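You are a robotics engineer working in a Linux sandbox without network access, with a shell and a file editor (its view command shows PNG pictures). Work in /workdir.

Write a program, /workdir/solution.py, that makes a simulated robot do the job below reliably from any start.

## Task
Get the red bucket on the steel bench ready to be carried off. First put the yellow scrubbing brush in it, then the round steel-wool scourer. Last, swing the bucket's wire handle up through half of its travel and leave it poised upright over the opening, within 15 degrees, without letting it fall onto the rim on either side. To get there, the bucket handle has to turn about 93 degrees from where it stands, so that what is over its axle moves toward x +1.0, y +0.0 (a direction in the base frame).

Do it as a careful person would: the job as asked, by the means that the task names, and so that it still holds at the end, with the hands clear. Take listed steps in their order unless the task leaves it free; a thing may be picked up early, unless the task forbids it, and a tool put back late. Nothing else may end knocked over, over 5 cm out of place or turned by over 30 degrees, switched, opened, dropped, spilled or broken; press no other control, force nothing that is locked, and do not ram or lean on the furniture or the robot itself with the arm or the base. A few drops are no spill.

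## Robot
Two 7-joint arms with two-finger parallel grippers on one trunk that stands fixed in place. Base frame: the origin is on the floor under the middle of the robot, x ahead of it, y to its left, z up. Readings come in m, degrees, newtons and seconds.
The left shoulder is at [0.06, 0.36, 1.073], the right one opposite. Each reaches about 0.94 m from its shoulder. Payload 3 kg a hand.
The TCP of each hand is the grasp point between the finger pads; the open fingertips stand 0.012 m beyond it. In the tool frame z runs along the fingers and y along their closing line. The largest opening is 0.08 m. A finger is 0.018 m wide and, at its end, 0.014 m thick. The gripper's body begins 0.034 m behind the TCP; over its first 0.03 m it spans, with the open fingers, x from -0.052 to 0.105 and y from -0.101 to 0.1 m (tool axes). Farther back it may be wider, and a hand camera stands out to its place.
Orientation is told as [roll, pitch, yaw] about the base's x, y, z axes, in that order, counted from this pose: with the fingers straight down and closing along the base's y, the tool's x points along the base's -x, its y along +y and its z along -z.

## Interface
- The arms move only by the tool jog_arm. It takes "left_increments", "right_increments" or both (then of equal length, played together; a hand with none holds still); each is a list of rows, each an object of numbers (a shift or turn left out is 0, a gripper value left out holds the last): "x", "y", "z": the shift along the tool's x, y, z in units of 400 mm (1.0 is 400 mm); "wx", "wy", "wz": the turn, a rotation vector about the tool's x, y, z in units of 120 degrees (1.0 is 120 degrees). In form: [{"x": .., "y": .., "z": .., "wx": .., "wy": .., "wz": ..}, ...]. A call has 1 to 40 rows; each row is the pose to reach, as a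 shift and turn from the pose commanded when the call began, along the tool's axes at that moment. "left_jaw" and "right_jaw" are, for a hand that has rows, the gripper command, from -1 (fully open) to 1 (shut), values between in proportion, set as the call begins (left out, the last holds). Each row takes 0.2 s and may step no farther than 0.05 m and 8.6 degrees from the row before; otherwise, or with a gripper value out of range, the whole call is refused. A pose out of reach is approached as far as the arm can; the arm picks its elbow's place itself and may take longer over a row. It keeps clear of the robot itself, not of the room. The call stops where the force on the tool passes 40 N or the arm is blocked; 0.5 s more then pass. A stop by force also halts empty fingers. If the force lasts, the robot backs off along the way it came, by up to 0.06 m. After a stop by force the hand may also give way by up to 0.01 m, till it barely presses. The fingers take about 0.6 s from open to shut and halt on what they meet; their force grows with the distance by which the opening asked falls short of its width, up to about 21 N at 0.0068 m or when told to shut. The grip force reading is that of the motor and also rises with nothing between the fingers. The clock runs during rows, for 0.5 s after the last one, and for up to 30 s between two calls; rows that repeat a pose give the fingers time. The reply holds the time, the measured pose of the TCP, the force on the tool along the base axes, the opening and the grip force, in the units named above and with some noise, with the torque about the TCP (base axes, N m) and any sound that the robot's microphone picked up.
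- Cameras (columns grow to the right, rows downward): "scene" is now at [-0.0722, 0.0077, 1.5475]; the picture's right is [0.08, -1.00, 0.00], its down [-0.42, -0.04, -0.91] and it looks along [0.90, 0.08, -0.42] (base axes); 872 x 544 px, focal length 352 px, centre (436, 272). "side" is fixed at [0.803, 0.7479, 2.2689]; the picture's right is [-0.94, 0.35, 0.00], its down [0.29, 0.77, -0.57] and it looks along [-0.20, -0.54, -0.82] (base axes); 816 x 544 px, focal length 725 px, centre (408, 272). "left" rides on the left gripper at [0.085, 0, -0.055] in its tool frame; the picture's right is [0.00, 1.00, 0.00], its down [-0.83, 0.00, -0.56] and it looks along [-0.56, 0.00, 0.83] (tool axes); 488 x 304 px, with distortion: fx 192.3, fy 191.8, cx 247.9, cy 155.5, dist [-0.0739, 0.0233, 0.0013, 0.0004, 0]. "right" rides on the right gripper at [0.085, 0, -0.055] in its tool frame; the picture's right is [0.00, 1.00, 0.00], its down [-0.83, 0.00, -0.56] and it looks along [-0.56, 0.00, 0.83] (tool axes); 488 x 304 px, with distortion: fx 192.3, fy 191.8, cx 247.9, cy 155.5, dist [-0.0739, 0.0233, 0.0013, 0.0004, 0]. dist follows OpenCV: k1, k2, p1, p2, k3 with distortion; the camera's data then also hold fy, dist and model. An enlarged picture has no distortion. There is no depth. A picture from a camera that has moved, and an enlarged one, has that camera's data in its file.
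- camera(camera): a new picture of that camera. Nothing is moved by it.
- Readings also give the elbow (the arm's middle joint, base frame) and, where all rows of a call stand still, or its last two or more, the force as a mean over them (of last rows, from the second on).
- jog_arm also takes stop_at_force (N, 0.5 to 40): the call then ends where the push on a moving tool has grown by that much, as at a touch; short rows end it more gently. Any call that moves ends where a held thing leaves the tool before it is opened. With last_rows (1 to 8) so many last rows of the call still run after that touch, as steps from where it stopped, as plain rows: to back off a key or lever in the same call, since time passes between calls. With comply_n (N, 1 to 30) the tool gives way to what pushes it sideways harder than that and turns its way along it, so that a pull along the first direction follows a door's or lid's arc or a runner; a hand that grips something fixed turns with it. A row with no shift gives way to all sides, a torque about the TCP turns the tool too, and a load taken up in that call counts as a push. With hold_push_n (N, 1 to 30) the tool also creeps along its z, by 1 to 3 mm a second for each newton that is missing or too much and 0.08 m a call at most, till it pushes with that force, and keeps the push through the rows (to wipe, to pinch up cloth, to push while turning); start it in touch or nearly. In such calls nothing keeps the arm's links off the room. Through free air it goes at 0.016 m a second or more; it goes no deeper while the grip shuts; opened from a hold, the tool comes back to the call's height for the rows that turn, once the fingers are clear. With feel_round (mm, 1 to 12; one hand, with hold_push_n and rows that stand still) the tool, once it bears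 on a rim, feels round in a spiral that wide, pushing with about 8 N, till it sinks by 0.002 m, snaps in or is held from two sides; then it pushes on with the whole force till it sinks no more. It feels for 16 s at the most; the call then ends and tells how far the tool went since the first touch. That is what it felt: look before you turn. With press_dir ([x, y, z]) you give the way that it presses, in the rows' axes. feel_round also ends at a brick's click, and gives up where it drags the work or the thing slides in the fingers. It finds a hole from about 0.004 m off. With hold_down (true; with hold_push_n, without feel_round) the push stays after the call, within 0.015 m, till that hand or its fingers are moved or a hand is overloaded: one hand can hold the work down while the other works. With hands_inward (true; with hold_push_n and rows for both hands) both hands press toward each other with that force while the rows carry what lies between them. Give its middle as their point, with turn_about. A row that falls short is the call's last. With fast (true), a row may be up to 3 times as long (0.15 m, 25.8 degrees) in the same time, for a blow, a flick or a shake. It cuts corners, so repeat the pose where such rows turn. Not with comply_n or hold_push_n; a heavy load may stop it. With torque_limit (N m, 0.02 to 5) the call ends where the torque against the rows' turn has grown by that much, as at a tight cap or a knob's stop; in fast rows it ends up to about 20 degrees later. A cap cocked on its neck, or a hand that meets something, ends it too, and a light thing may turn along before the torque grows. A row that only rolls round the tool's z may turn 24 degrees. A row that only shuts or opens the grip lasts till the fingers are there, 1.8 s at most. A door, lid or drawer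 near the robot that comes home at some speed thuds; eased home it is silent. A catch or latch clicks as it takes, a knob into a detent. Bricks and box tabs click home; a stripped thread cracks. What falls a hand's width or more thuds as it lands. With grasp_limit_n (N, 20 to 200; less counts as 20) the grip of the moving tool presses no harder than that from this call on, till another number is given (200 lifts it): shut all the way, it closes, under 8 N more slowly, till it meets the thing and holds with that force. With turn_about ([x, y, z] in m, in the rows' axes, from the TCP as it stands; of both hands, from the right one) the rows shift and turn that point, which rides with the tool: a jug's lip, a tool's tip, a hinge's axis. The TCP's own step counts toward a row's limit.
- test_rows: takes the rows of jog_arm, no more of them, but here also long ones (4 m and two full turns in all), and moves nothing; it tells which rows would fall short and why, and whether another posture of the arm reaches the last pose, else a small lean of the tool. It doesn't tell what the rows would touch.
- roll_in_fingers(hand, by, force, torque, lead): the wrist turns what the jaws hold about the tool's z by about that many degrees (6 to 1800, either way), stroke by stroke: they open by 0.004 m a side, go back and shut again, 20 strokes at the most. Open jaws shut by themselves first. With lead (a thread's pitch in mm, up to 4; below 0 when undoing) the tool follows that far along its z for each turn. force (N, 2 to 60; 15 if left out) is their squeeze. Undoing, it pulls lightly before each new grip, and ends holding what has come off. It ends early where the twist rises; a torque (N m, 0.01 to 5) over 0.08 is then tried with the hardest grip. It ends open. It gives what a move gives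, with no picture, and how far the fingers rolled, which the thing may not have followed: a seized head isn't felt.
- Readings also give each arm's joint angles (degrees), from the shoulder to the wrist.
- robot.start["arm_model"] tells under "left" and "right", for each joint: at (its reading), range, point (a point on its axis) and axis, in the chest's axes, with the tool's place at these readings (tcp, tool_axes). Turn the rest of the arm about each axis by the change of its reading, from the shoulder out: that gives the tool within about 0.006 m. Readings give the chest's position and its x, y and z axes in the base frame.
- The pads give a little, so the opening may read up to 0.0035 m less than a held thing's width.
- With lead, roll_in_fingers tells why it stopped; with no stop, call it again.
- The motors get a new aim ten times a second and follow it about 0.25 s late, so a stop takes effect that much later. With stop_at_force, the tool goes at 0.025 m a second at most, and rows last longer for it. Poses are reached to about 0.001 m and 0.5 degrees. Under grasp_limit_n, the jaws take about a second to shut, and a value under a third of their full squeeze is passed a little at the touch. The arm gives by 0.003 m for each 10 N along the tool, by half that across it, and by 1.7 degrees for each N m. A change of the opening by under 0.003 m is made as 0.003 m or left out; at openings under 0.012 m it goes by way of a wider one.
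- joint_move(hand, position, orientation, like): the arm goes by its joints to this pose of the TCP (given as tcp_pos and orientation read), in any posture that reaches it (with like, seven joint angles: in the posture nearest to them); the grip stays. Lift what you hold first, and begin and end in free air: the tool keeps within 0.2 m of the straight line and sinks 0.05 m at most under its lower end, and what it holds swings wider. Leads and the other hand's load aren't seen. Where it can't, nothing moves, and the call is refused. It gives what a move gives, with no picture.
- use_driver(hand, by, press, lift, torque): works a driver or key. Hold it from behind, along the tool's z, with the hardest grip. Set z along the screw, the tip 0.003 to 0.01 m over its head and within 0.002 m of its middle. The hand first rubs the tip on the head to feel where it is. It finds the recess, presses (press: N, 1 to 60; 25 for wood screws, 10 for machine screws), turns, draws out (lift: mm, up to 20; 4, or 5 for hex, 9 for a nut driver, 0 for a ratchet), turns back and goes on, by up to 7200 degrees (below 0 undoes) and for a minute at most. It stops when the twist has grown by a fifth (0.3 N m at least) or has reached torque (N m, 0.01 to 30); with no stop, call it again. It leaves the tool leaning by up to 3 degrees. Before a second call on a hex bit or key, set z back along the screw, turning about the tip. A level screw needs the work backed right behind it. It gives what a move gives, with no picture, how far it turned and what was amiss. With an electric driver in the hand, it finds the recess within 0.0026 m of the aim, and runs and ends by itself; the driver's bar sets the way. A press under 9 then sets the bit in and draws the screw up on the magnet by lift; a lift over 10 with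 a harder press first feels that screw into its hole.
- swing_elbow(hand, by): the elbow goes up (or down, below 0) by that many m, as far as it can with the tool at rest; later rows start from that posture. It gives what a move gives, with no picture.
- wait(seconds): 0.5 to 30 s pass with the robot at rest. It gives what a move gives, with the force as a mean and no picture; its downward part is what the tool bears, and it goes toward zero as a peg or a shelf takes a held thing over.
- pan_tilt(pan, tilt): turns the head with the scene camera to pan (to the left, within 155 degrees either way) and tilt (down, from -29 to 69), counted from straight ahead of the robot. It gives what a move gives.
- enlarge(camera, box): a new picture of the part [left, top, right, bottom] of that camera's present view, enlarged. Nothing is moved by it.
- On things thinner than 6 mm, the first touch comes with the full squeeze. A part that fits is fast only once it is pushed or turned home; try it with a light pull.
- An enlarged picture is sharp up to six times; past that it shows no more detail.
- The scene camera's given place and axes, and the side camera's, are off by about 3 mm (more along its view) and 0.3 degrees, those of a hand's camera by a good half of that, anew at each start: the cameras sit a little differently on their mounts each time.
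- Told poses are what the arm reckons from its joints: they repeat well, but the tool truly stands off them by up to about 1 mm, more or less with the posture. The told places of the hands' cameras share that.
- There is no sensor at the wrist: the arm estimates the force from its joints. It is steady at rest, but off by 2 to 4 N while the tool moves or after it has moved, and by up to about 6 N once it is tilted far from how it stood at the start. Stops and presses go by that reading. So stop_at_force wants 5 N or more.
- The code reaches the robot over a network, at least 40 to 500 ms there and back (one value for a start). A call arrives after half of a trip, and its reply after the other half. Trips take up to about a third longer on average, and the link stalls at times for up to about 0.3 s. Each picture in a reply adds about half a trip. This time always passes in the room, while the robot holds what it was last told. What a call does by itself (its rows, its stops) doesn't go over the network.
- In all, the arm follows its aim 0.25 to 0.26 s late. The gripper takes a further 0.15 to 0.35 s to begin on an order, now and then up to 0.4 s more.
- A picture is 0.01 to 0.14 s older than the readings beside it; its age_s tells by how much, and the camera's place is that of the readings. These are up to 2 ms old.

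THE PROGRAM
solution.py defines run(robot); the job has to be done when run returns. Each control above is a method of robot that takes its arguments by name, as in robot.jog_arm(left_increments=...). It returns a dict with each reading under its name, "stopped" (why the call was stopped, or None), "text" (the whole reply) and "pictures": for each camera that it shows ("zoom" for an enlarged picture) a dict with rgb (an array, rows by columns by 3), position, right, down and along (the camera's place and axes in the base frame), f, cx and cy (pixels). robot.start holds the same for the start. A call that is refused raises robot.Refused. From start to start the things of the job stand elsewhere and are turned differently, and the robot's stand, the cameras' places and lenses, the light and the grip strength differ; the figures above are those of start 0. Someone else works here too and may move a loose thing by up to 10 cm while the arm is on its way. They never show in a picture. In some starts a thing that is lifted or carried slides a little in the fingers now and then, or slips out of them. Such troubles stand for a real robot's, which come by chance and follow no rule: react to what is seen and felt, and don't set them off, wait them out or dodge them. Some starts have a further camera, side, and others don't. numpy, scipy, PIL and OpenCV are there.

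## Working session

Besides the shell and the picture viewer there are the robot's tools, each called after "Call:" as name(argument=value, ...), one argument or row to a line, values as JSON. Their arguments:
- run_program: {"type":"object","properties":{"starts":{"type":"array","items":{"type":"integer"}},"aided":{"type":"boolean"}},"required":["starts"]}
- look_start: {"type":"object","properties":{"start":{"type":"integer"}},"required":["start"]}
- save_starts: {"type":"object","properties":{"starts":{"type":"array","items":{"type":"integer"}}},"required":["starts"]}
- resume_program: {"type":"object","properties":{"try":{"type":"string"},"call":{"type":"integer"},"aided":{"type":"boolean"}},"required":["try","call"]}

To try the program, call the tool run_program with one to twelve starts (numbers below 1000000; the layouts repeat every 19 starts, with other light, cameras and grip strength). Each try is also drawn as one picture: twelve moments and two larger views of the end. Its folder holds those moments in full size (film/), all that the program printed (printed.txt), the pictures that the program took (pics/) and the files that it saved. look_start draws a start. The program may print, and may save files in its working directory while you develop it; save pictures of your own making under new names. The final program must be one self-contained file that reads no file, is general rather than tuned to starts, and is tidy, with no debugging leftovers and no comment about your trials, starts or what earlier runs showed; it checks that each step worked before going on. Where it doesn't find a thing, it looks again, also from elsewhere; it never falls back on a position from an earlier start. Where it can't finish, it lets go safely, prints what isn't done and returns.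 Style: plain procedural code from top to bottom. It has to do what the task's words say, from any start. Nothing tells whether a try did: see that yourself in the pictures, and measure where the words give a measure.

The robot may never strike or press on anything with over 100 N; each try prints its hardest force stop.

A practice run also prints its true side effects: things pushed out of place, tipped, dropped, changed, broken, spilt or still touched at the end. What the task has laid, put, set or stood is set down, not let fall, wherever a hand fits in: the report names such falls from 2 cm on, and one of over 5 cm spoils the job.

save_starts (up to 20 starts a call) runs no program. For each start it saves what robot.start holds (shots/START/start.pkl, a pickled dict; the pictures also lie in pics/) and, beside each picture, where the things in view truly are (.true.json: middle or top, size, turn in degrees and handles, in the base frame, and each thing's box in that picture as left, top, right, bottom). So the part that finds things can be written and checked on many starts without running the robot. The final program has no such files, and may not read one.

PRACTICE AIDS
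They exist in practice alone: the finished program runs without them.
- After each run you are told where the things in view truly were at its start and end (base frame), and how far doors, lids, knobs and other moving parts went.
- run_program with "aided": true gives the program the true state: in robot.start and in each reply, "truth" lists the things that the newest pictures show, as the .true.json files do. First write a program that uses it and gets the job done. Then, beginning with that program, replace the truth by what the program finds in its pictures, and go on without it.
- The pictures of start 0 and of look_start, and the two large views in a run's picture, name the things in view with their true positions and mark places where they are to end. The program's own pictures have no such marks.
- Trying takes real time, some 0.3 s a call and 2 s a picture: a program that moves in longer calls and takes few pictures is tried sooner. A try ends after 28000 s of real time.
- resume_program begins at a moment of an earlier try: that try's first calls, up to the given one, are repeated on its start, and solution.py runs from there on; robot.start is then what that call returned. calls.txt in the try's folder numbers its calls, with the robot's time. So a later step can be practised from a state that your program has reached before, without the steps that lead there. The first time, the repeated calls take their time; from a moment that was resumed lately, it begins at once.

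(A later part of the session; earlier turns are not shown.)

View /workdir/viz/scenes0.png

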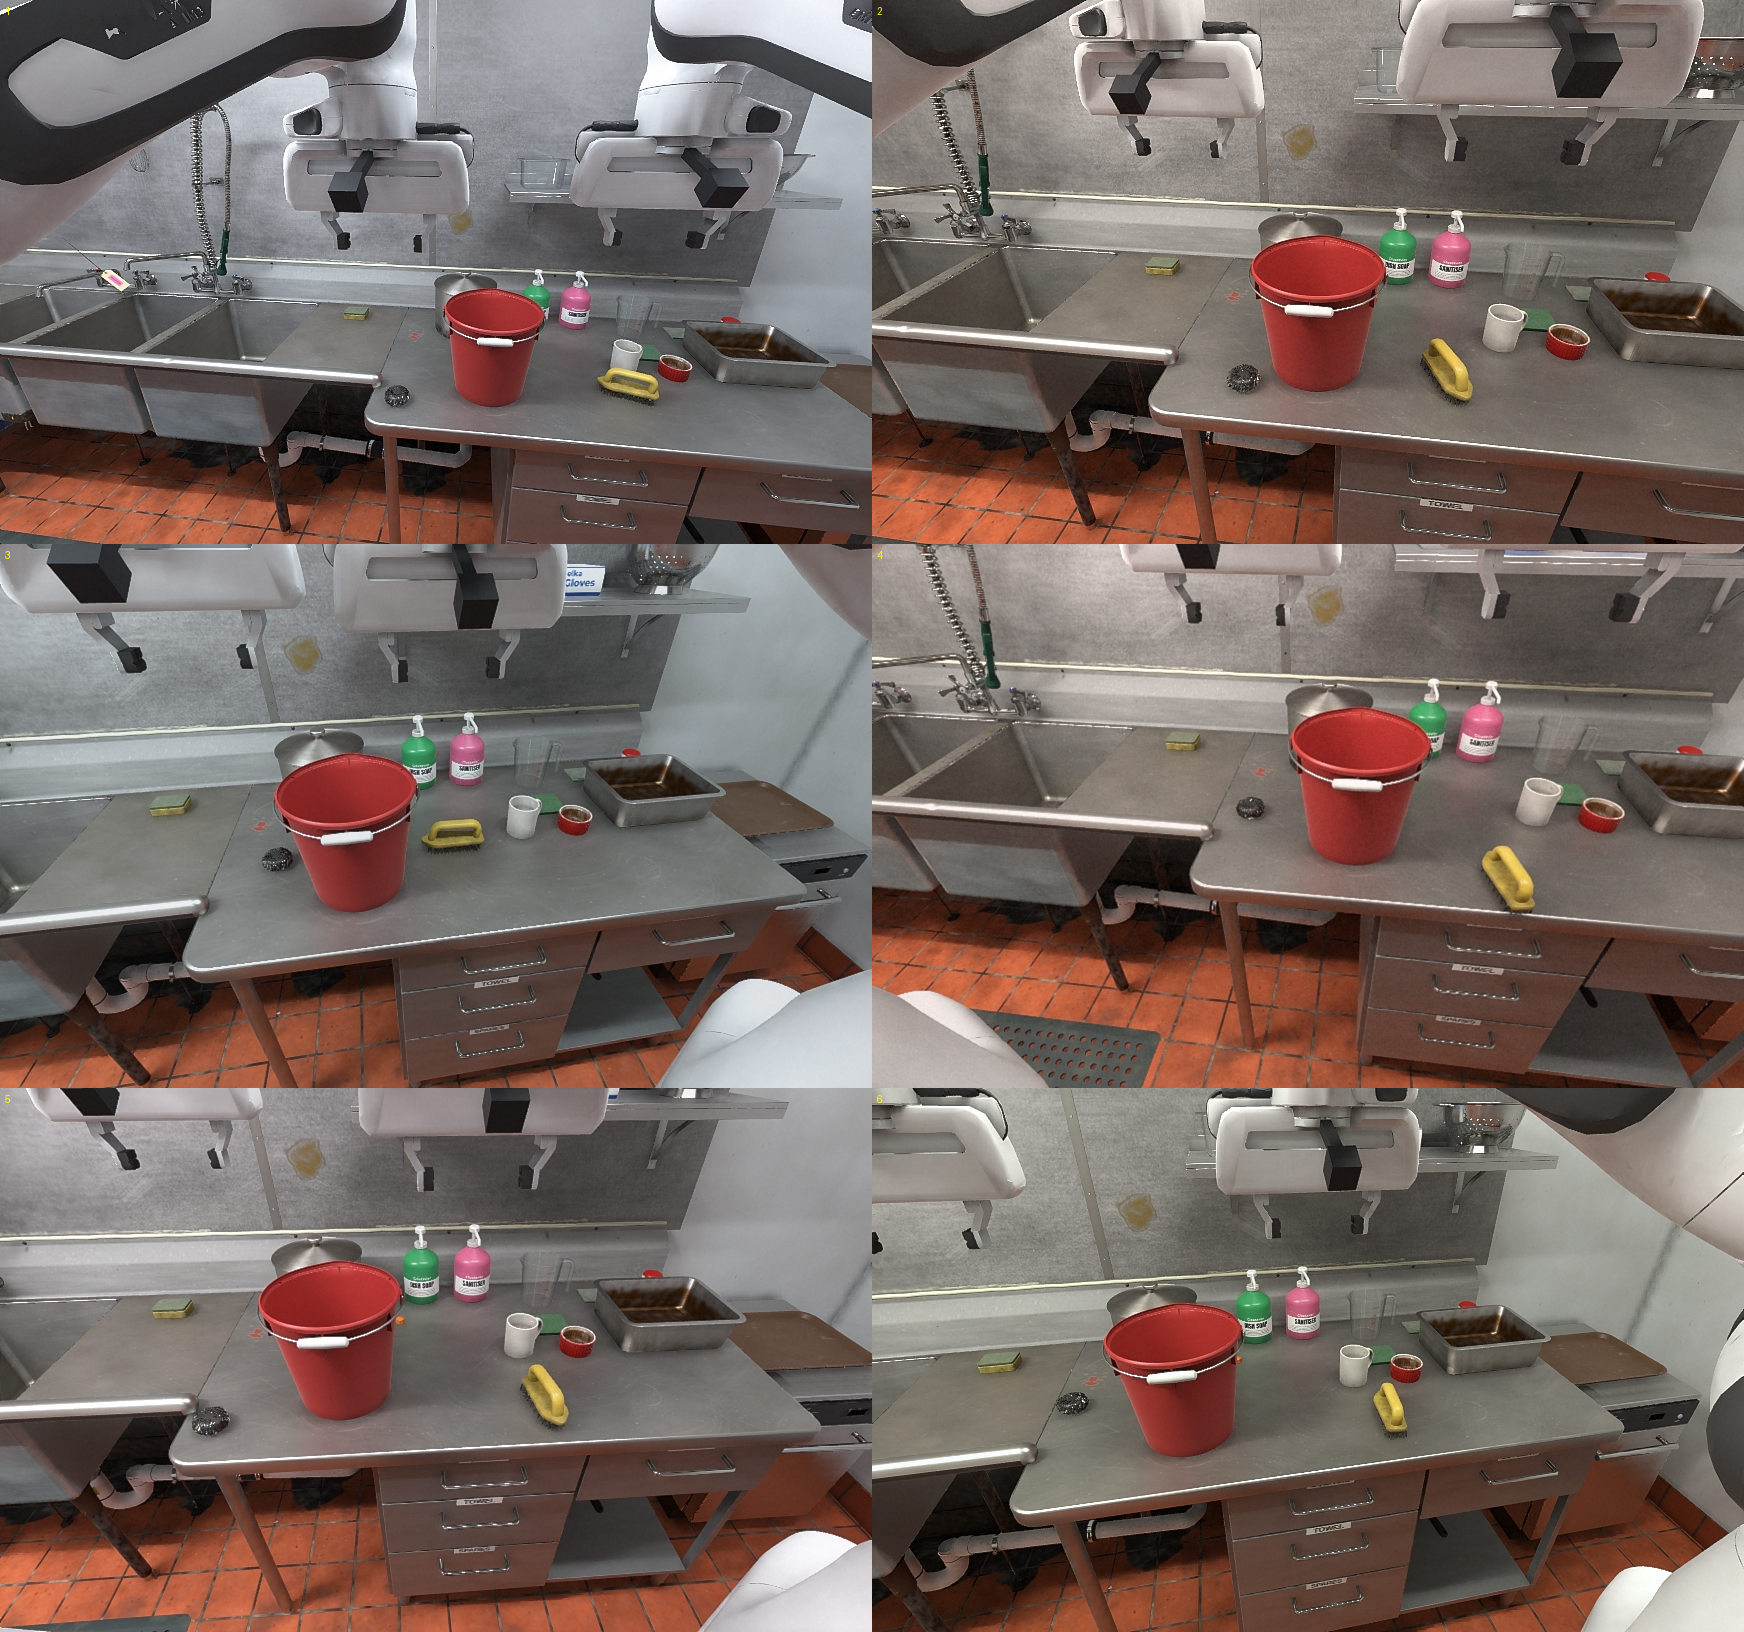

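View /workdir/viz/scenes1.png

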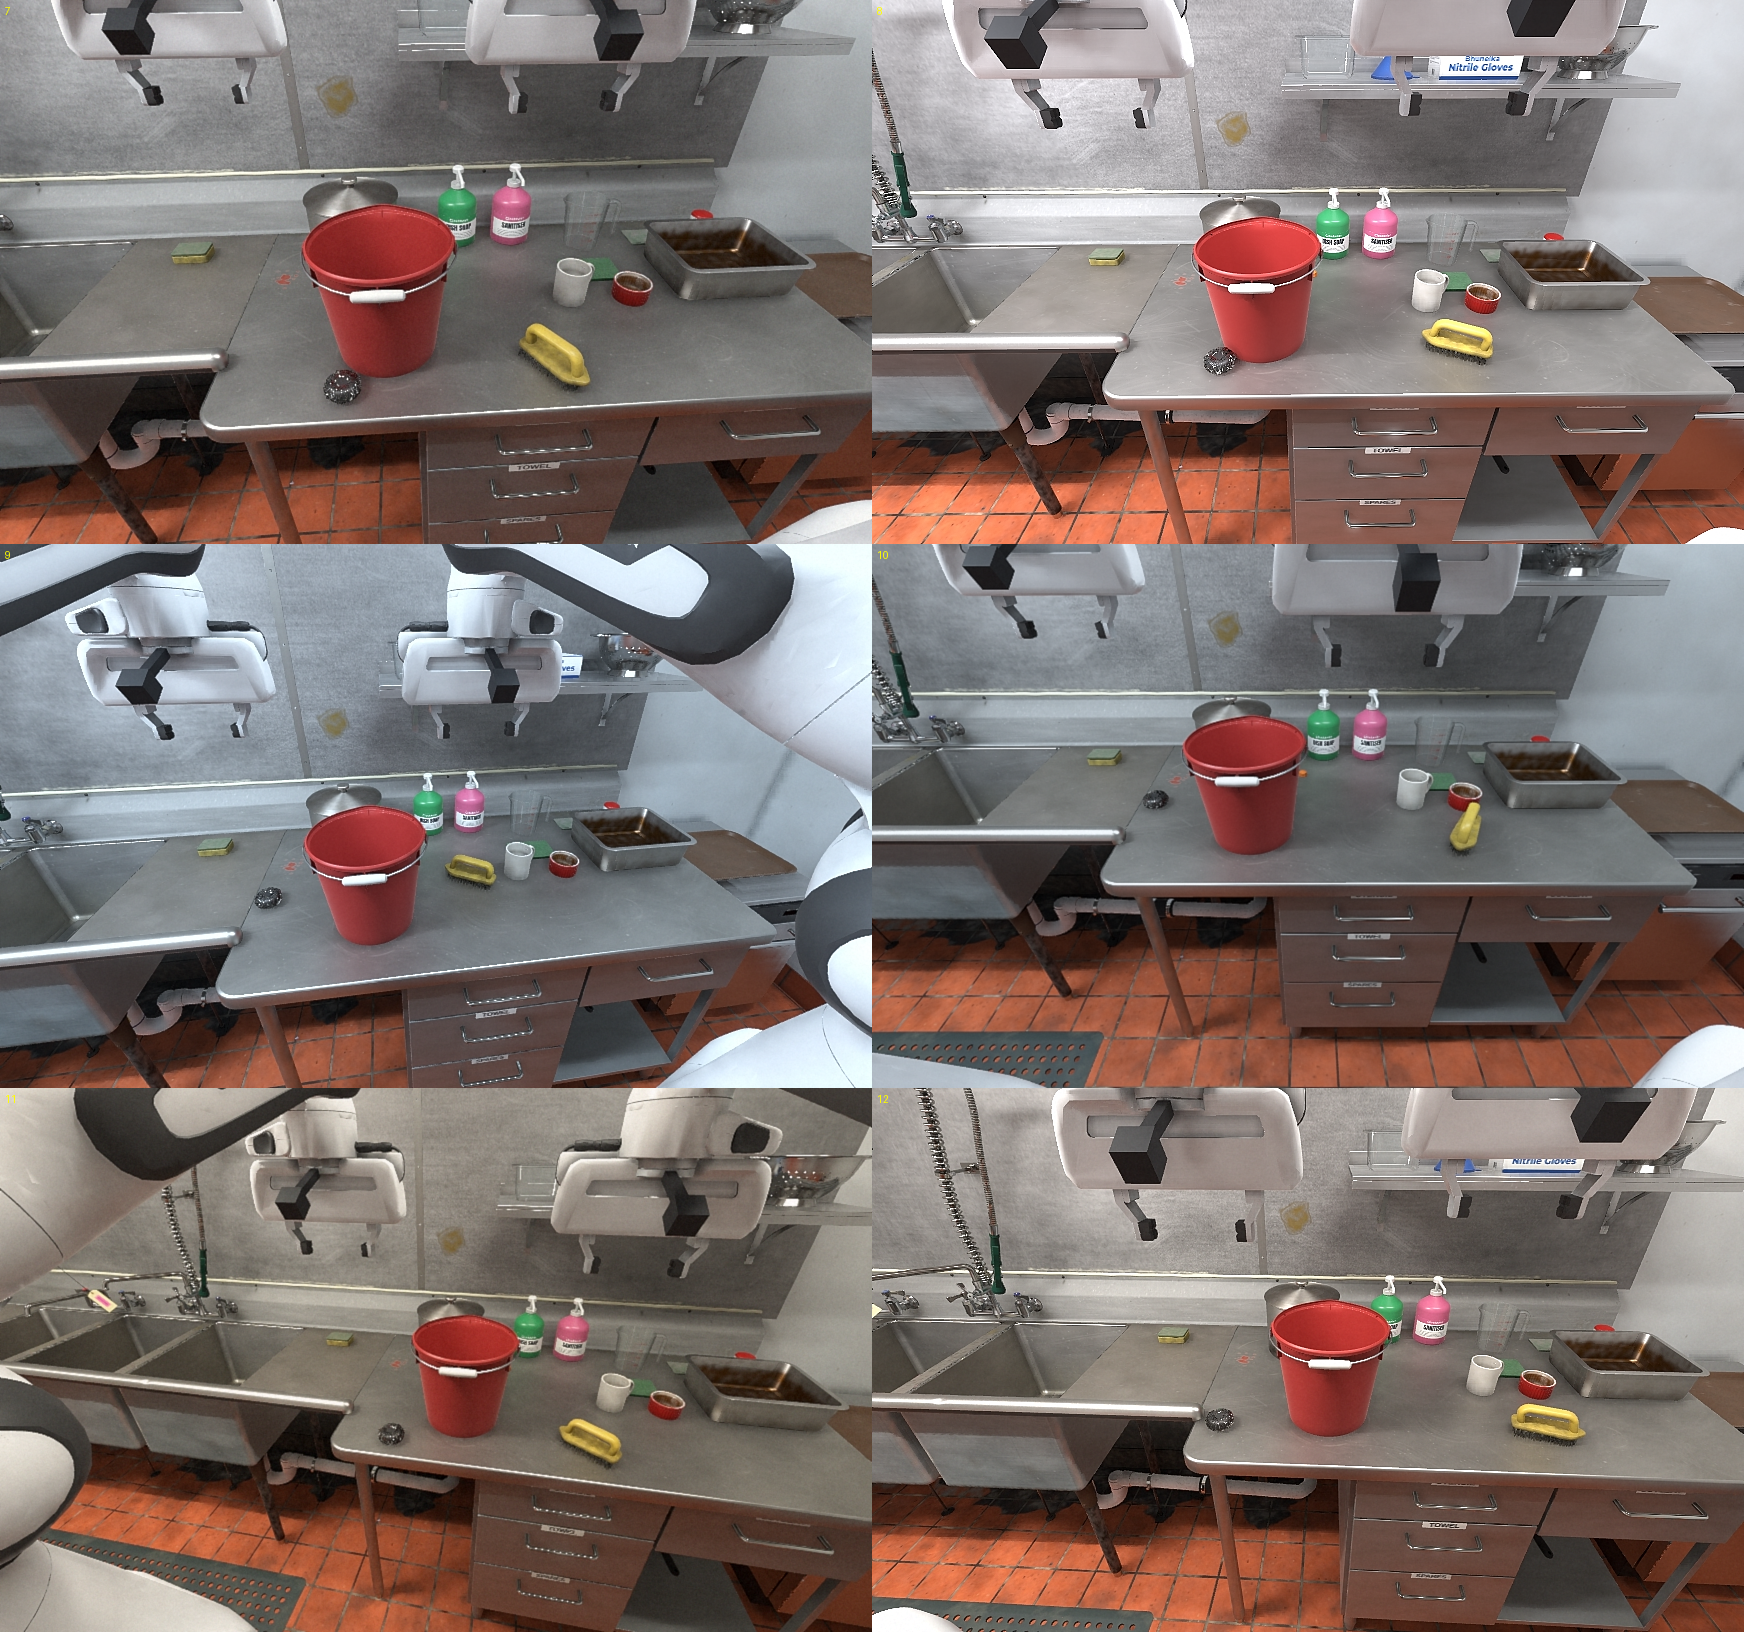

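View /workdir/viz/scenes2.png

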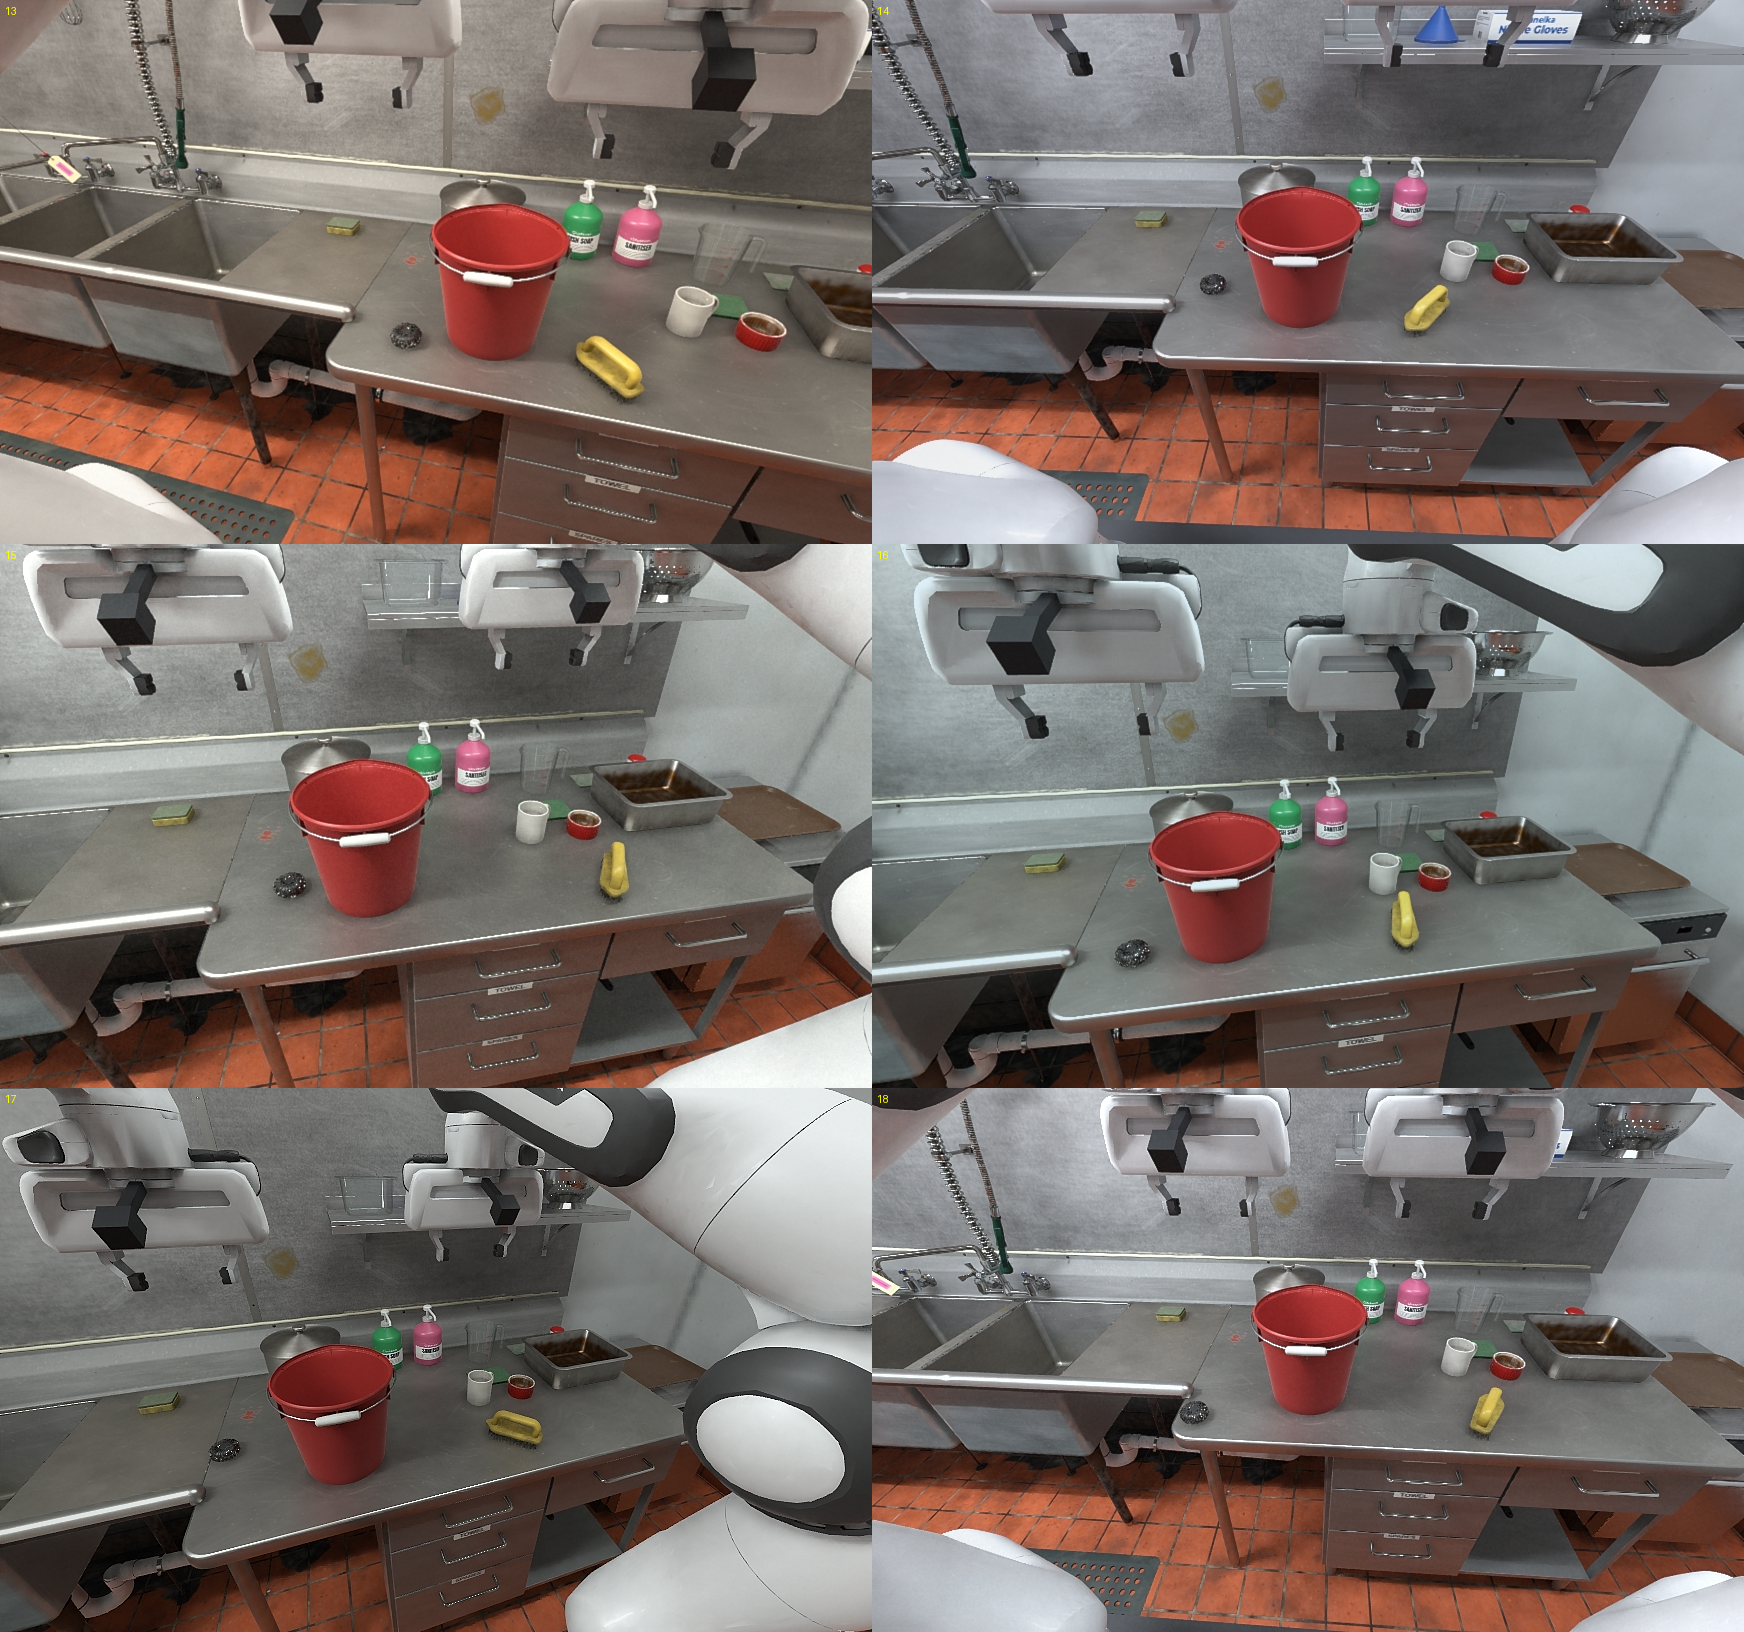

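```bash
cd /workdir; python3 -c "
import pickle, json, numpy as np
for i in range(19):
    s=pickle.load(open(f'shots/{i}/start.pkl','rb'))
    print('==',i,list(s['pictures']),s['left_tcp_pos'],s['right_tcp_pos'],s['left_orientation'],s['right_orientation'],s['head pan, tilt'],s['chest position'],s['pictures']['scene']['f'],s['pictures']['left']['f'],s['pictures']['scene']['rgb'].shape)
    for t in json.load(open(f'shots/{i}/pics/000_scene.true.json'))['things']:
        print('   ',{k:v for k,v in t.items() if k not in('box','moves','tilt')})
"
```

```text
== 0 ['scene', 'right', 'left', 'side'] [0.3045, 0.1421, 1.4606] [0.3068, -0.1368, 1.4757] [0.0, -0.1, -0.1] [0.0, 0.0, 0.0] [4.8, 25.1] [0.0001, -0.0, 1.0731] 352.0 192.3 (544, 872, 3)
    {'name': 'scrubbing brush', 'centre': [0.69, -0.424, 0.897], 'size': [0.163, 0.063, 0.084], 'yaw': -126.0, 'foot_top_z': [0.855, 0.939], 'handles': [[0.695, -0.417, 0.93]]}
    {'name': 'bucket', 'centre': [0.705, 0.099, 0.987], 'size': [0.28, 0.276, 0.265], 'yaw': -90.0, 'foot_top_z': [0.855, 1.12]}
    {'name': 'steel scourer', 'centre': [0.591, 0.31, 0.872], 'size': [0.074, 0.074, 0.035], 'yaw': -58.0, 'foot_top_z': [0.855, 0.89]}
    {'name': 'bucket handle', 'centre': [0.572, 0.099, 1.093], 'handles': [[0.559, 0.099, 1.092]], 'axis': [0.0, -1.0, 0.0], 'pivot': [0.705, 0.099, 1.1], 'now': 93.0, 'shut_open': [93.0, -93.0]}
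== 1 ['scene', 'right', 'left', 'side'] [0.3138, 0.1187, 1.453] [0.3579, -0.2002, 1.4575] [0.0, 0.0, 0.0] [0.0, 0.1, 0.1] [6.9, 19.8] [-0.0, 0.0001, 1.0729] 353.1 192.3 (544, 872, 3)
    {'name': 'scrubbing brush', 'centre': [0.854, -0.456, 0.897], 'size': [0.163, 0.063, 0.084], 'yaw': 71.0, 'foot_top_z': [0.855, 0.939], 'handles': [[0.851, -0.465, 0.93]]}
    {'name': 'bucket', 'centre': [0.855, -0.051, 0.987], 'size': [0.28, 0.276, 0.265], 'yaw': -90.0, 'foot_top_z': [0.855, 1.12]}
    {'name': 'steel scourer', 'centre': [0.748, 0.215, 0.872], 'size': [0.074, 0.074, 0.035], 'yaw': -16.0, 'foot_top_z': [0.855, 0.89]}
    {'name': 'bucket handle', 'centre': [0.722, -0.051, 1.093], 'handles': [[0.709, -0.051, 1.092]], 'axis': [0.0, -1.0, 0.0], 'pivot': [0.855, -0.051, 1.1], 'now': 93.0, 'shut_open': [93.0, -93.0]}
== 2 ['scene', 'right', 'left', 'side'] [0.4291, 0.2283, 1.4291] [0.3172, -0.1108, 1.4607] [-0.1, 0.0, 0.1] [0.0, 0.1, 0.0] [7.6, 28.0] [-0.0001, -0.0, 1.073] 444.7 192.3 (544, 872, 3)
    {'name': 'scrubbing brush', 'centre': [0.716, -0.194, 0.897], 'size': [0.163, 0.063, 0.084], 'yaw': -158.0, 'foot_top_z': [0.855, 0.939], 'handles': [[0.725, -0.19, 0.93]]}
    {'name': 'bucket', 'centre': [0.755, 0.099, 0.987], 'size': [0.28, 0.276, 0.265], 'yaw': -90.0, 'foot_top_z': [0.855, 1.12]}
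    {'name': 'steel scourer', 'centre': [0.657, 0.252, 0.872], 'size': [0.074, 0.074, 0.035], 'yaw': -53.0, 'foot_top_z': [0.855, 0.89]}
    {'name': 'bucket handle', 'centre': [0.622, 0.099, 1.093], 'handles': [[0.609, 0.099, 1.092]], 'axis': [0.0, -1.0, 0.0], 'pivot': [0.755, 0.099, 1.1], 'now': 93.0, 'shut_open': [93.0, -93.0]}
== 3 ['scene', 'right', 'left', 'side'] [0.3093, 0.1313, 1.4496] [0.3231, -0.0907, 1.4289] [0.1, 0.0, -0.1] [0.0, 0.0, 0.0] [-9.1, 34.4] [0.0001, 0.0002, 1.073] 401.0 192.3 (544, 872, 3)
    {'name': 'scrubbing brush', 'centre': [0.742, -0.193, 0.897], 'size': [0.163, 0.063, 0.084], 'yaw': 87.0, 'foot_top_z': [0.855, 0.939], 'handles': [[0.741, -0.202, 0.93]]}
    {'name': 'bucket', 'centre': [0.655, 0.049, 0.987], 'size': [0.28, 0.276, 0.265], 'yaw': -90.0, 'foot_top_z': [0.855, 1.12]}
    {'name': 'steel scourer', 'centre': [0.743, 0.251, 0.872], 'size': [0.074, 0.074, 0.035], 'yaw': -77.0, 'foot_top_z': [0.855, 0.89]}
    {'name': 'bucket handle', 'centre': [0.522, 0.049, 1.093], 'handles': [[0.509, 0.049, 1.092]], 'axis': [0.0, -1.0, 0.0], 'pivot': [0.655, 0.049, 1.1], 'now': 93.0, 'shut_open': [93.0, -93.0]}
== 4 ['scene', 'right', 'left', 'side'] [0.3883, 0.1329, 1.4289] [0.3059, -0.138, 1.4595] [0.0, 0.0, -0.1] [0.0, 0.0, 0.0] [6.9, 36.5] [-0.0001, 0.0, 1.073] 445.0 192.3 (544, 872, 3)
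    {'name': 'scrubbing brush', 'centre': [0.62, -0.317, 0.897], 'size': [0.163, 0.063, 0.084], 'yaw': 12.0, 'foot_top_z': [0.855, 0.939], 'handles': [[0.61, -0.319, 0.93]]}
    {'name': 'bucket', 'centre': [0.755, -0.001, 0.987], 'size': [0.28, 0.276, 0.265], 'yaw': -90.0, 'foot_top_z': [0.855, 1.12]}
    {'name': 'steel scourer', 'centre': [0.817, 0.261, 0.872], 'size': [0.074, 0.074, 0.035], 'yaw': 76.0, 'foot_top_z': [0.855, 0.89]}
    {'name': 'bucket handle', 'centre': [0.622, -0.001, 1.093], 'handles': [[0.609, -0.001, 1.092]], 'axis': [0.0, -1.0, 0.0], 'pivot': [0.755, -0.001, 1.1], 'now': 93.0, 'shut_open': [93.0, -93.0]}
== 5 ['scene', 'right', 'left', 'side'] [0.4252, 0.2339, 1.429] [0.3276, -0.0737, 1.4293] [0.0, 0.0, 0.0] [0.0, -0.1, 0.0] [-4.0, 37.4] [-0.0, 0.0, 1.0732] 426.3 192.3 (544, 872, 3)
    {'name': 'scrubbing brush', 'centre': [0.608, -0.301, 0.897], 'size': [0.163, 0.063, 0.084], 'yaw': -169.0, 'foot_top_z': [0.855, 0.939], 'handles': [[0.618, -0.3, 0.93]]}
    {'name': 'bucket', 'centre': [0.705, 0.149, 0.987], 'size': [0.28, 0.276, 0.265], 'yaw': -90.0, 'foot_top_z': [0.855, 1.12]}
    {'name': 'steel scourer', 'centre': [0.604, 0.427, 0.872], 'size': [0.074, 0.074, 0.035], 'yaw': 100.0, 'foot_top_z': [0.855, 0.89]}
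    {'name': 'bucket handle', 'centre': [0.572, 0.149, 1.093], 'handles': [[0.559, 0.149, 1.092]], 'axis': [0.0, -1.0, 0.0], 'pivot': [0.705, 0.149, 1.1], 'now': 93.0, 'shut_open': [93.0, -93.0]}
== 6 ['scene', 'right', 'left', 'side'] [0.4071, 0.2638, 1.4293] [0.3941, -0.1168, 1.4288] [-0.1, 0.0, 0.0] [0.1, 0.0, -0.1] [-10.9, 30.7] [-0.0001, 0.0001, 1.0731] 443.9 192.3 (544, 872, 3)
    {'name': 'scrubbing brush', 'centre': [0.747, -0.383, 0.897], 'size': [0.163, 0.063, 0.084], 'yaw': -6.0, 'foot_top_z': [0.855, 0.939], 'handles': [[0.737, -0.382, 0.93]]}
    {'name': 'bucket', 'centre': [0.805, 0.099, 0.987], 'size': [0.28, 0.276, 0.265], 'yaw': -90.0, 'foot_top_z': [0.855, 1.12]}
    {'name': 'steel scourer', 'centre': [0.942, 0.395, 0.872], 'size': [0.074, 0.074, 0.035], 'yaw': 50.0, 'foot_top_z': [0.855, 0.89]}
    {'name': 'bucket handle', 'centre': [0.672, 0.099, 1.093], 'handles': [[0.659, 0.099, 1.092]], 'axis': [0.0, -1.0, 0.0], 'pivot': [0.805, 0.099, 1.1], 'now': 93.0, 'shut_open': [93.0, -93.0]}
== 7 ['scene', 'right', 'left', 'side'] [0.4362, 0.2128, 1.4289] [0.3752, -0.1666, 1.4294] [0.0, 0.0, 0.0] [0.0, -0.1, 0.0] [-4.0, 34.2] [0.0002, -0.0001, 1.0729] 448.5 192.3 (544, 872, 3)
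    {'name': 'scrubbing brush', 'centre': [0.55, -0.288, 0.897], 'size': [0.163, 0.063, 0.084], 'yaw': -146.0, 'foot_top_z': [0.855, 0.939], 'handles': [[0.558, -0.283, 0.93]]}
    {'name': 'bucket', 'centre': [0.655, 0.049, 0.987], 'size': [0.28, 0.276, 0.265], 'yaw': -90.0, 'foot_top_z': [0.855, 1.12]}
    {'name': 'steel scourer', 'centre': [0.521, 0.133, 0.872], 'size': [0.074, 0.074, 0.035], 'yaw': 151.0, 'foot_top_z': [0.855, 0.89]}
    {'name': 'bucket handle', 'centre': [0.522, 0.049, 1.093], 'handles': [[0.509, 0.049, 1.092]], 'axis': [0.0, -1.0, 0.0], 'pivot': [0.655, 0.049, 1.1], 'now': 93.0, 'shut_open': [93.0, -93.0]}
== 8 ['scene', 'right', 'left', 'side'] [0.3582, 0.2005, 1.4634] [0.3035, -0.1439, 1.484] [0.0, -0.1, 0.0] [0.1, 0.1, 0.0] [-0.6, 30.8] [-0.0, -0.0, 1.0729] 416.4 192.3 (544, 872, 3)
    {'name': 'scrubbing brush', 'centre': [0.688, -0.366, 0.897], 'size': [0.163, 0.063, 0.084], 'yaw': 64.0, 'foot_top_z': [0.855, 0.939], 'handles': [[0.684, -0.375, 0.93]]}
    {'name': 'bucket', 'centre': [0.755, 0.1, 0.987], 'size': [0.28, 0.276, 0.265], 'yaw': -90.0, 'foot_top_z': [0.855, 1.12]}
    {'name': 'steel scourer', 'centre': [0.645, 0.193, 0.872], 'size': [0.074, 0.074, 0.035], 'yaw': 105.0, 'foot_top_z': [0.855, 0.89]}
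    {'name': 'bucket handle', 'centre': [0.623, 0.1, 1.093], 'handles': [[0.609, 0.1, 1.092]], 'axis': [0.0, -1.0, 0.0], 'pivot': [0.755, 0.1, 1.1], 'now': 93.0, 'shut_open': [93.0, -93.0]}
== 9 ['scene', 'right', 'left', 'side'] [0.4279, 0.2287, 1.4288] [0.3862, -0.1378, 1.4299] [0.0, 0.0, 0.0] [0.0, -0.1, -0.1] [-8.2, 28.2] [-0.0, -0.0, 1.0729] 349.8 192.3 (544, 872, 3)
    {'name': 'scrubbing brush', 'centre': [0.769, -0.238, 0.897], 'size': [0.163, 0.063, 0.084], 'yaw': 56.0, 'foot_top_z': [0.855, 0.939], 'handles': [[0.764, -0.246, 0.93]]}
    {'name': 'bucket', 'centre': [0.655, 0.049, 0.987], 'size': [0.28, 0.276, 0.265], 'yaw': -90.0, 'foot_top_z': [0.855, 1.12]}
    {'name': 'steel scourer', 'centre': [0.748, 0.348, 0.872], 'size': [0.074, 0.074, 0.035], 'yaw': 170.0, 'foot_top_z': [0.855, 0.89]}
    {'name': 'bucket handle', 'centre': [0.522, 0.049, 1.093], 'handles': [[0.509, 0.049, 1.092]], 'axis': [0.0, -1.0, 0.0], 'pivot': [0.655, 0.049, 1.1], 'now': 93.0, 'shut_open': [93.0, -93.0]}
== 10 ['scene', 'right', 'left', 'side'] [0.4487, 0.2869, 1.429] [0.3286, -0.0688, 1.4292] [0.0, 0.0, 0.0] [0.0, 0.0, 0.0] [-0.1, 35.6] [0.0001, 0.0, 1.073] 410.1 192.3 (544, 872, 3)
    {'name': 'scrubbing brush', 'centre': [0.761, -0.402, 0.897], 'size': [0.163, 0.063, 0.084], 'yaw': 151.0, 'foot_top_z': [0.855, 0.939], 'handles': [[0.769, -0.406, 0.93]]}
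    {'name': 'bucket', 'centre': [0.805, 0.149, 0.987], 'size': [0.28, 0.276, 0.265], 'yaw': -90.0, 'foot_top_z': [0.855, 1.12]}
    {'name': 'steel scourer', 'centre': [0.93, 0.448, 0.872], 'size': [0.074, 0.074, 0.035], 'yaw': -86.0, 'foot_top_z': [0.855, 0.89]}
    {'name': 'bucket handle', 'centre': [0.672, 0.149, 1.093], 'handles': [[0.659, 0.149, 1.092]], 'axis': [0.0, -1.0, 0.0], 'pivot': [0.805, 0.149, 1.1], 'now': 93.0, 'shut_open': [93.0, -93.0]}
== 11 ['scene', 'right', 'left', 'side'] [0.4171, 0.2485, 1.4291] [0.3881, -0.1363, 1.4289] [0.0, -0.1, 0.0] [-0.1, -0.1, 0.0] [10.2, 29.2] [0.0, -0.0, 1.073] 367.8 192.3 (544, 872, 3)
    {'name': 'scrubbing brush', 'centre': [0.711, -0.241, 0.897], 'size': [0.163, 0.063, 0.084], 'yaw': 54.0, 'foot_top_z': [0.855, 0.939], 'handles': [[0.706, -0.248, 0.93]]}
    {'name': 'bucket', 'centre': [0.805, 0.099, 0.987], 'size': [0.28, 0.276, 0.265], 'yaw': -90.0, 'foot_top_z': [0.855, 1.12]}
    {'name': 'steel scourer', 'centre': [0.667, 0.278, 0.872], 'size': [0.074, 0.074, 0.035], 'yaw': -91.0, 'foot_top_z': [0.855, 0.89]}
    {'name': 'bucket handle', 'centre': [0.672, 0.099, 1.093], 'handles': [[0.659, 0.099, 1.092]], 'axis': [0.0, -1.0, 0.0], 'pivot': [0.805, 0.099, 1.1], 'now': 93.0, 'shut_open': [93.0, -93.0]}
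== 12 ['scene', 'right', 'left', 'side'] [0.3088, 0.1328, 1.4516] [0.301, -0.1506, 1.4765] [0.0, 0.0, 0.0] [0.0, 0.0, -0.1] [3.2, 30.6] [0.0001, -0.0001, 1.0729] 406.3 192.3 (544, 872, 3)
    {'name': 'scrubbing brush', 'centre': [0.732, -0.542, 0.897], 'size': [0.163, 0.063, 0.084], 'yaw': -106.0, 'foot_top_z': [0.855, 0.939], 'handles': [[0.734, -0.533, 0.93]]}
    {'name': 'bucket', 'centre': [0.805, -0.001, 0.987], 'size': [0.28, 0.276, 0.265], 'yaw': -90.0, 'foot_top_z': [0.855, 1.12]}
    {'name': 'steel scourer', 'centre': [0.735, 0.277, 0.872], 'size': [0.074, 0.074, 0.035], 'yaw': 78.0, 'foot_top_z': [0.855, 0.89]}
    {'name': 'bucket handle', 'centre': [0.672, -0.001, 1.093], 'handles': [[0.659, -0.001, 1.092]], 'axis': [0.0, -1.0, 0.0], 'pivot': [0.805, -0.001, 1.1], 'now': 93.0, 'shut_open': [93.0, -93.0]}
== 13 ['scene', 'right', 'left', 'side'] [0.3516, 0.2124, 1.4544] [0.3285, -0.0699, 1.4294] [0.0, 0.0, 0.0] [0.0, 0.0, -0.1] [14.6, 31.9] [0.0001, 0.0001, 1.0729] 446.5 192.3 (544, 872, 3)
    {'name': 'scrubbing brush', 'centre': [0.662, -0.15, 0.897], 'size': [0.163, 0.063, 0.084], 'yaw': 42.0, 'foot_top_z': [0.855, 0.939], 'handles': [[0.656, -0.157, 0.93]]}
    {'name': 'bucket', 'centre': [0.755, 0.099, 0.987], 'size': [0.28, 0.276, 0.265], 'yaw': -90.0, 'foot_top_z': [0.855, 1.12]}
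    {'name': 'steel scourer', 'centre': [0.668, 0.282, 0.872], 'size': [0.074, 0.074, 0.035], 'yaw': -86.0, 'foot_top_z': [0.855, 0.89]}
    {'name': 'bucket handle', 'centre': [0.622, 0.099, 1.093], 'handles': [[0.609, 0.099, 1.092]], 'axis': [0.0, -1.0, 0.0], 'pivot': [0.755, 0.099, 1.1], 'now': 93.0, 'shut_open': [93.0, -93.0]}
== 14 ['scene', 'right', 'left', 'side'] [0.2876, 0.1731, 1.4742] [0.3175, -0.109, 1.4779] [0.0, 0.0, 0.0] [0.0, 0.0, 0.0] [2.1, 38.0] [-0.0001, -0.0002, 1.0729] 364.1 192.3 (544, 872, 3)
    {'name': 'scrubbing brush', 'centre': [0.588, -0.267, 0.897], 'size': [0.163, 0.063, 0.084], 'yaw': 136.0, 'foot_top_z': [0.855, 0.939], 'handles': [[0.595, -0.274, 0.93]]}
    {'name': 'bucket', 'centre': [0.655, 0.049, 0.987], 'size': [0.28, 0.276, 0.265], 'yaw': -90.0, 'foot_top_z': [0.855, 1.12]}
    {'name': 'steel scourer', 'centre': [0.695, 0.296, 0.872], 'size': [0.074, 0.074, 0.035], 'yaw': 6.0, 'foot_top_z': [0.855, 0.89]}
    {'name': 'bucket handle', 'centre': [0.522, 0.049, 1.093], 'handles': [[0.509, 0.049, 1.092]], 'axis': [0.0, -1.0, 0.0], 'pivot': [0.655, 0.049, 1.1], 'now': 93.0, 'shut_open': [93.0, -93.0]}
== 15 ['scene', 'right', 'left', 'side'] [0.3843, 0.1432, 1.429] [0.4251, -0.2339, 1.4289] [0.0, 0.0, -0.1] [0.0, 0.0, 0.1] [-10.2, 32.5] [-0.0001, 0.0001, 1.0731] 424.5 192.3 (544, 872, 3)
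    {'name': 'scrubbing brush', 'centre': [0.613, -0.57, 0.897], 'size': [0.163, 0.063, 0.084], 'yaw': 150.0, 'foot_top_z': [0.855, 0.939], 'handles': [[0.621, -0.574, 0.93]]}
    {'name': 'bucket', 'centre': [0.705, -0.001, 0.987], 'size': [0.28, 0.276, 0.265], 'yaw': -90.0, 'foot_top_z': [0.855, 1.12]}
    {'name': 'steel scourer', 'centre': [0.723, 0.186, 0.872], 'size': [0.074, 0.074, 0.035], 'yaw': 75.0, 'foot_top_z': [0.855, 0.89]}
    {'name': 'bucket handle', 'centre': [0.572, -0.001, 1.093], 'handles': [[0.559, -0.001, 1.092]], 'axis': [0.0, -1.0, 0.0], 'pivot': [0.705, -0.001, 1.1], 'now': 93.0, 'shut_open': [93.0, -93.0]}
== 16 ['scene', 'right', 'left', 'side'] [0.3163, 0.1125, 1.4666] [0.3741, -0.1693, 1.4293] [0.0, 0.0, 0.0] [0.0, 0.0, 0.0] [-9.5, 24.9] [-0.0, -0.0, 1.073] 414.1 192.3 (544, 872, 3)
    {'name': 'scrubbing brush', 'centre': [0.689, -0.383, 0.897], 'size': [0.163, 0.063, 0.084], 'yaw': 163.0, 'foot_top_z': [0.855, 0.939], 'handles': [[0.698, -0.386, 0.93]]}
    {'name': 'bucket', 'centre': [0.755, 0.049, 0.987], 'size': [0.28, 0.276, 0.265], 'yaw': -90.0, 'foot_top_z': [0.855, 1.12]}
    {'name': 'steel scourer', 'centre': [0.699, 0.255, 0.872], 'size': [0.074, 0.074, 0.035], 'yaw': 33.0, 'foot_top_z': [0.855, 0.89]}
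    {'name': 'bucket handle', 'centre': [0.622, 0.049, 1.093], 'handles': [[0.609, 0.049, 1.092]], 'axis': [0.0, -1.0, 0.0], 'pivot': [0.755, 0.049, 1.1], 'now': 93.0, 'shut_open': [93.0, -93.0]}
== 17 ['scene', 'right', 'left', 'side'] [0.3871, 0.1365, 1.4287] [0.4219, -0.2379, 1.4295] [0.0, 0.1, 0.0] [0.0, -0.1, 0.0] [-17.4, 29.5] [0.0001, -0.0, 1.0732] 344.8 192.3 (544, 872, 3)
    {'name': 'scrubbing brush', 'centre': [0.582, -0.463, 0.897], 'size': [0.163, 0.063, 0.084], 'yaw': 45.0, 'foot_top_z': [0.855, 0.939], 'handles': [[0.575, -0.469, 0.93]]}
    {'name': 'bucket', 'centre': [0.655, -0.001, 0.987], 'size': [0.28, 0.276, 0.265], 'yaw': -90.0, 'foot_top_z': [0.855, 1.12]}
    {'name': 'steel scourer', 'centre': [0.751, 0.31, 0.872], 'size': [0.074, 0.074, 0.035], 'yaw': 30.0, 'foot_top_z': [0.855, 0.89]}
    {'name': 'bucket handle', 'centre': [0.522, -0.001, 1.093], 'handles': [[0.509, -0.001, 1.092]], 'axis': [0.0, -1.0, 0.0], 'pivot': [0.655, -0.001, 1.1], 'now': 93.0, 'shut_open': [93.0, -93.0]}
== 18 ['scene', 'right', 'left', 'side'] [0.3793, 0.1563, 1.4291] [0.39, -0.129, 1.4293] [0.0, 0.0, 0.0] [0.1, -0.1, -0.1] [3.5, 35.8] [0.0, 0.0, 1.0731] 355.1 192.3 (544, 872, 3)
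    {'name': 'scrubbing brush', 'centre': [0.616, -0.418, 0.897], 'size': [0.163, 0.063, 0.084], 'yaw': -33.0, 'foot_top_z': [0.855, 0.939], 'handles': [[0.608, -0.413, 0.93]]}
    {'name': 'bucket', 'centre': [0.705, 0.049, 0.987], 'size': [0.28, 0.276, 0.265], 'yaw': -90.0, 'foot_top_z': [0.855, 1.12]}
    {'name': 'steel scourer', 'centre': [0.577, 0.344, 0.872], 'size': [0.074, 0.074, 0.035], 'yaw': 47.0, 'foot_top_z': [0.855, 0.89]}
    {'name': 'bucket handle', 'centre': [0.572, 0.049, 1.093], 'handles': [[0.559, 0.049, 1.092]], 'axis': [0.0, -1.0, 0.0], 'pivot': [0.705, 0.049, 1.1], 'now': 93.0, 'shut_open': [93.0, -93.0]}
```

```bash
mkdir -p /workdir/dev && cd /workdir && cat > dev/base.py <<'EOF'
import numpy as np
import cv2
from scipy.spatial.transform import Rotation as Rot

DOWN = np.diag([-1.0, 1.0, -1.0])
LAST = {}

def note(r):
    LAST.update({k: v for k, v in r.items() if k != 'pictures'})
    return r

def pose(hand):
    return (np.array(LAST[hand + '_tcp_pos'], float),
            Rot.from_euler('xyz', LAST[hand + '_orientation'], degrees=True).as_matrix() @ DOWN)

def ori(R):
    return [float(a) for a in Rot.from_matrix(R @ DOWN).as_euler('xyz', degrees=True)]

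def eul(r, p, y):
    return Rot.from_euler('xyz', [r, p, y], degrees=True).as_matrix() @ DOWN

def rows_to(hand, way, step=0.04, turn=7.0):
    p0, R0 = pose(hand)
    out = []
    pa, Ra = p0, R0
    for p, R in way:
        p = np.array(p, float)
        rv = Rot.from_matrix(Ra.T @ R).as_rotvec()
        n = max(1, int(np.ceil(np.linalg.norm(p - pa) / step)), int(np.ceil(np.degrees(np.linalg.norm(rv)) / turn)))
        for k in range(1, n + 1):
            out.append((pa + (p - pa) * k / n, Ra @ Rot.from_rotvec(rv * k / n).as_matrix()))
        pa, Ra = p, R
    return out

def as_rows(hand, poses):
    p0, R0 = pose(hand)
    rows = []
    for p, R in poses:
        d = R0.T @ (p - p0) / 0.4
        w = np.degrees(Rot.from_matrix(R0.T @ R).as_rotvec()) / 120
        rows.append(dict(zip(('x', 'y', 'z', 'wx', 'wy', 'wz'), map(float, (*d, *w)))))
    return rows

def go(robot, hand, way, step=0.04, turn=7.0, jaw=None, **kw):
    poses = rows_to(hand, way, step, turn)
    while poses:
        a = {hand + '_increments': as_rows(hand, poses[:40])}
        if jaw is not None:
            a[hand + '_jaw'] = float(jaw)
        r = note(robot.jog_arm(**a, **kw))
        poses = poses[40:]
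        if r['stopped']:
            break
    p, R = pose(hand)
    print(hand, 'at', p, np.round(ori(R), 1), 'err', np.round(p - way[-1][0], 4), 'F', LAST[hand + '_ft_force'], 'w', LAST[hand + '_width'], 'q', LAST[hand + '_joint angles'], 'stop', r['stopped'])
    return r

def grip(robot, hand, width, n=4, **kw):
    r = note(robot.jog_arm(**{hand + '_increments': [{}] * n, hand + '_jaw': float(np.clip(1 - width / 0.04, -1, 1))}, **kw))
    print(hand, 'grip', LAST[hand + '_width'], LAST[hand + '_finger_force'])
    return r

def truth(r, name):
    t = r['truth']
    t = t['things'] if isinstance(t, dict) else t
    for x in t:
        if x['name'] == name:
            return x

def project(cam, P):
    d = np.asarray(P, float) - cam['position']
    z = d @ cam['along']
    x, y = d @ cam['right'] / z, d @ cam['down'] / z
    if cam.get('dist') is not None:
        k1, k2, p1, p2, k3 = cam['dist']
        r2 = x * x + y * y
        g = 1 + r2 * (k1 + r2 * (k2 + r2 * k3))
        x, y = x * g + 2 * p1 * x * y + p2 * (r2 + 2 * x * x), y * g + p1 * (r2 + 2 * y * y) + 2 * p2 * x * y
    return np.stack([cam['cx'] + cam['f'] * x, cam['cy'] + cam.get('fy', cam['f']) * y], -1)
EOF
cat > dev/e1.py <<'EOF'

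def run(robot):
    s = note(robot.start)
    print(s['truth'])
    for cam in ('scene', 'side'):
        for name in ('bucket', 'scrubbing brush', 'steel scourer', 'bucket handle'):
            t = truth(s, name)
            c = project(s['pictures'][cam], t['centre'])
            f = s['pictures'][cam]['f'] / np.linalg.norm(np.array(t['centre']) - s['pictures'][cam]['position'])
            h = f * {'bucket': 0.2, 'scrubbing brush': 0.12, 'steel scourer': 0.1, 'bucket handle': 0.12}[name]
            r = robot.enlarge(camera=cam, box=[int(c[0] - h * 1.3), int(c[1] - h), int(c[0] + h * 1.3), int(c[1] + h)])
            print(cam, name, {k: (v.shape if k == 'rgb' else v) for k, v in r['pictures']['zoom'].items()})
    print(r['text'])
    b = np.array(truth(s, 'bucket')['centre'])
    r = go(robot, 'left', [([b[0] - 0.05, b[1], 1.30], eul(0, -15, 0))])
    print(r['text'], list(r['pictures']))
    robot.camera(camera='left')
    robot.enlarge(camera='left', box=[60, 0, 428, 304])
    robot.camera(camera='side')
    robot.camera(camera='scene')
    r = go(robot, 'right', [([0.55, -0.42, 1.3], eul(0, 0, 0)), ([0.62, -0.42, 1.08], eul(0, 0, 0))])
    robot.camera(camera='right')
    robot.enlarge(camera='right', box=[120, 60, 370, 260])
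    print(robot.test_rows(right_increments=as_rows('right', [(np.array([0.9, -0.2, 1.0]), eul(0, 0, 0))]))['text'])
EOF
cat dev/base.py dev/e1.py > solution.py
```

```text
(no output)
```

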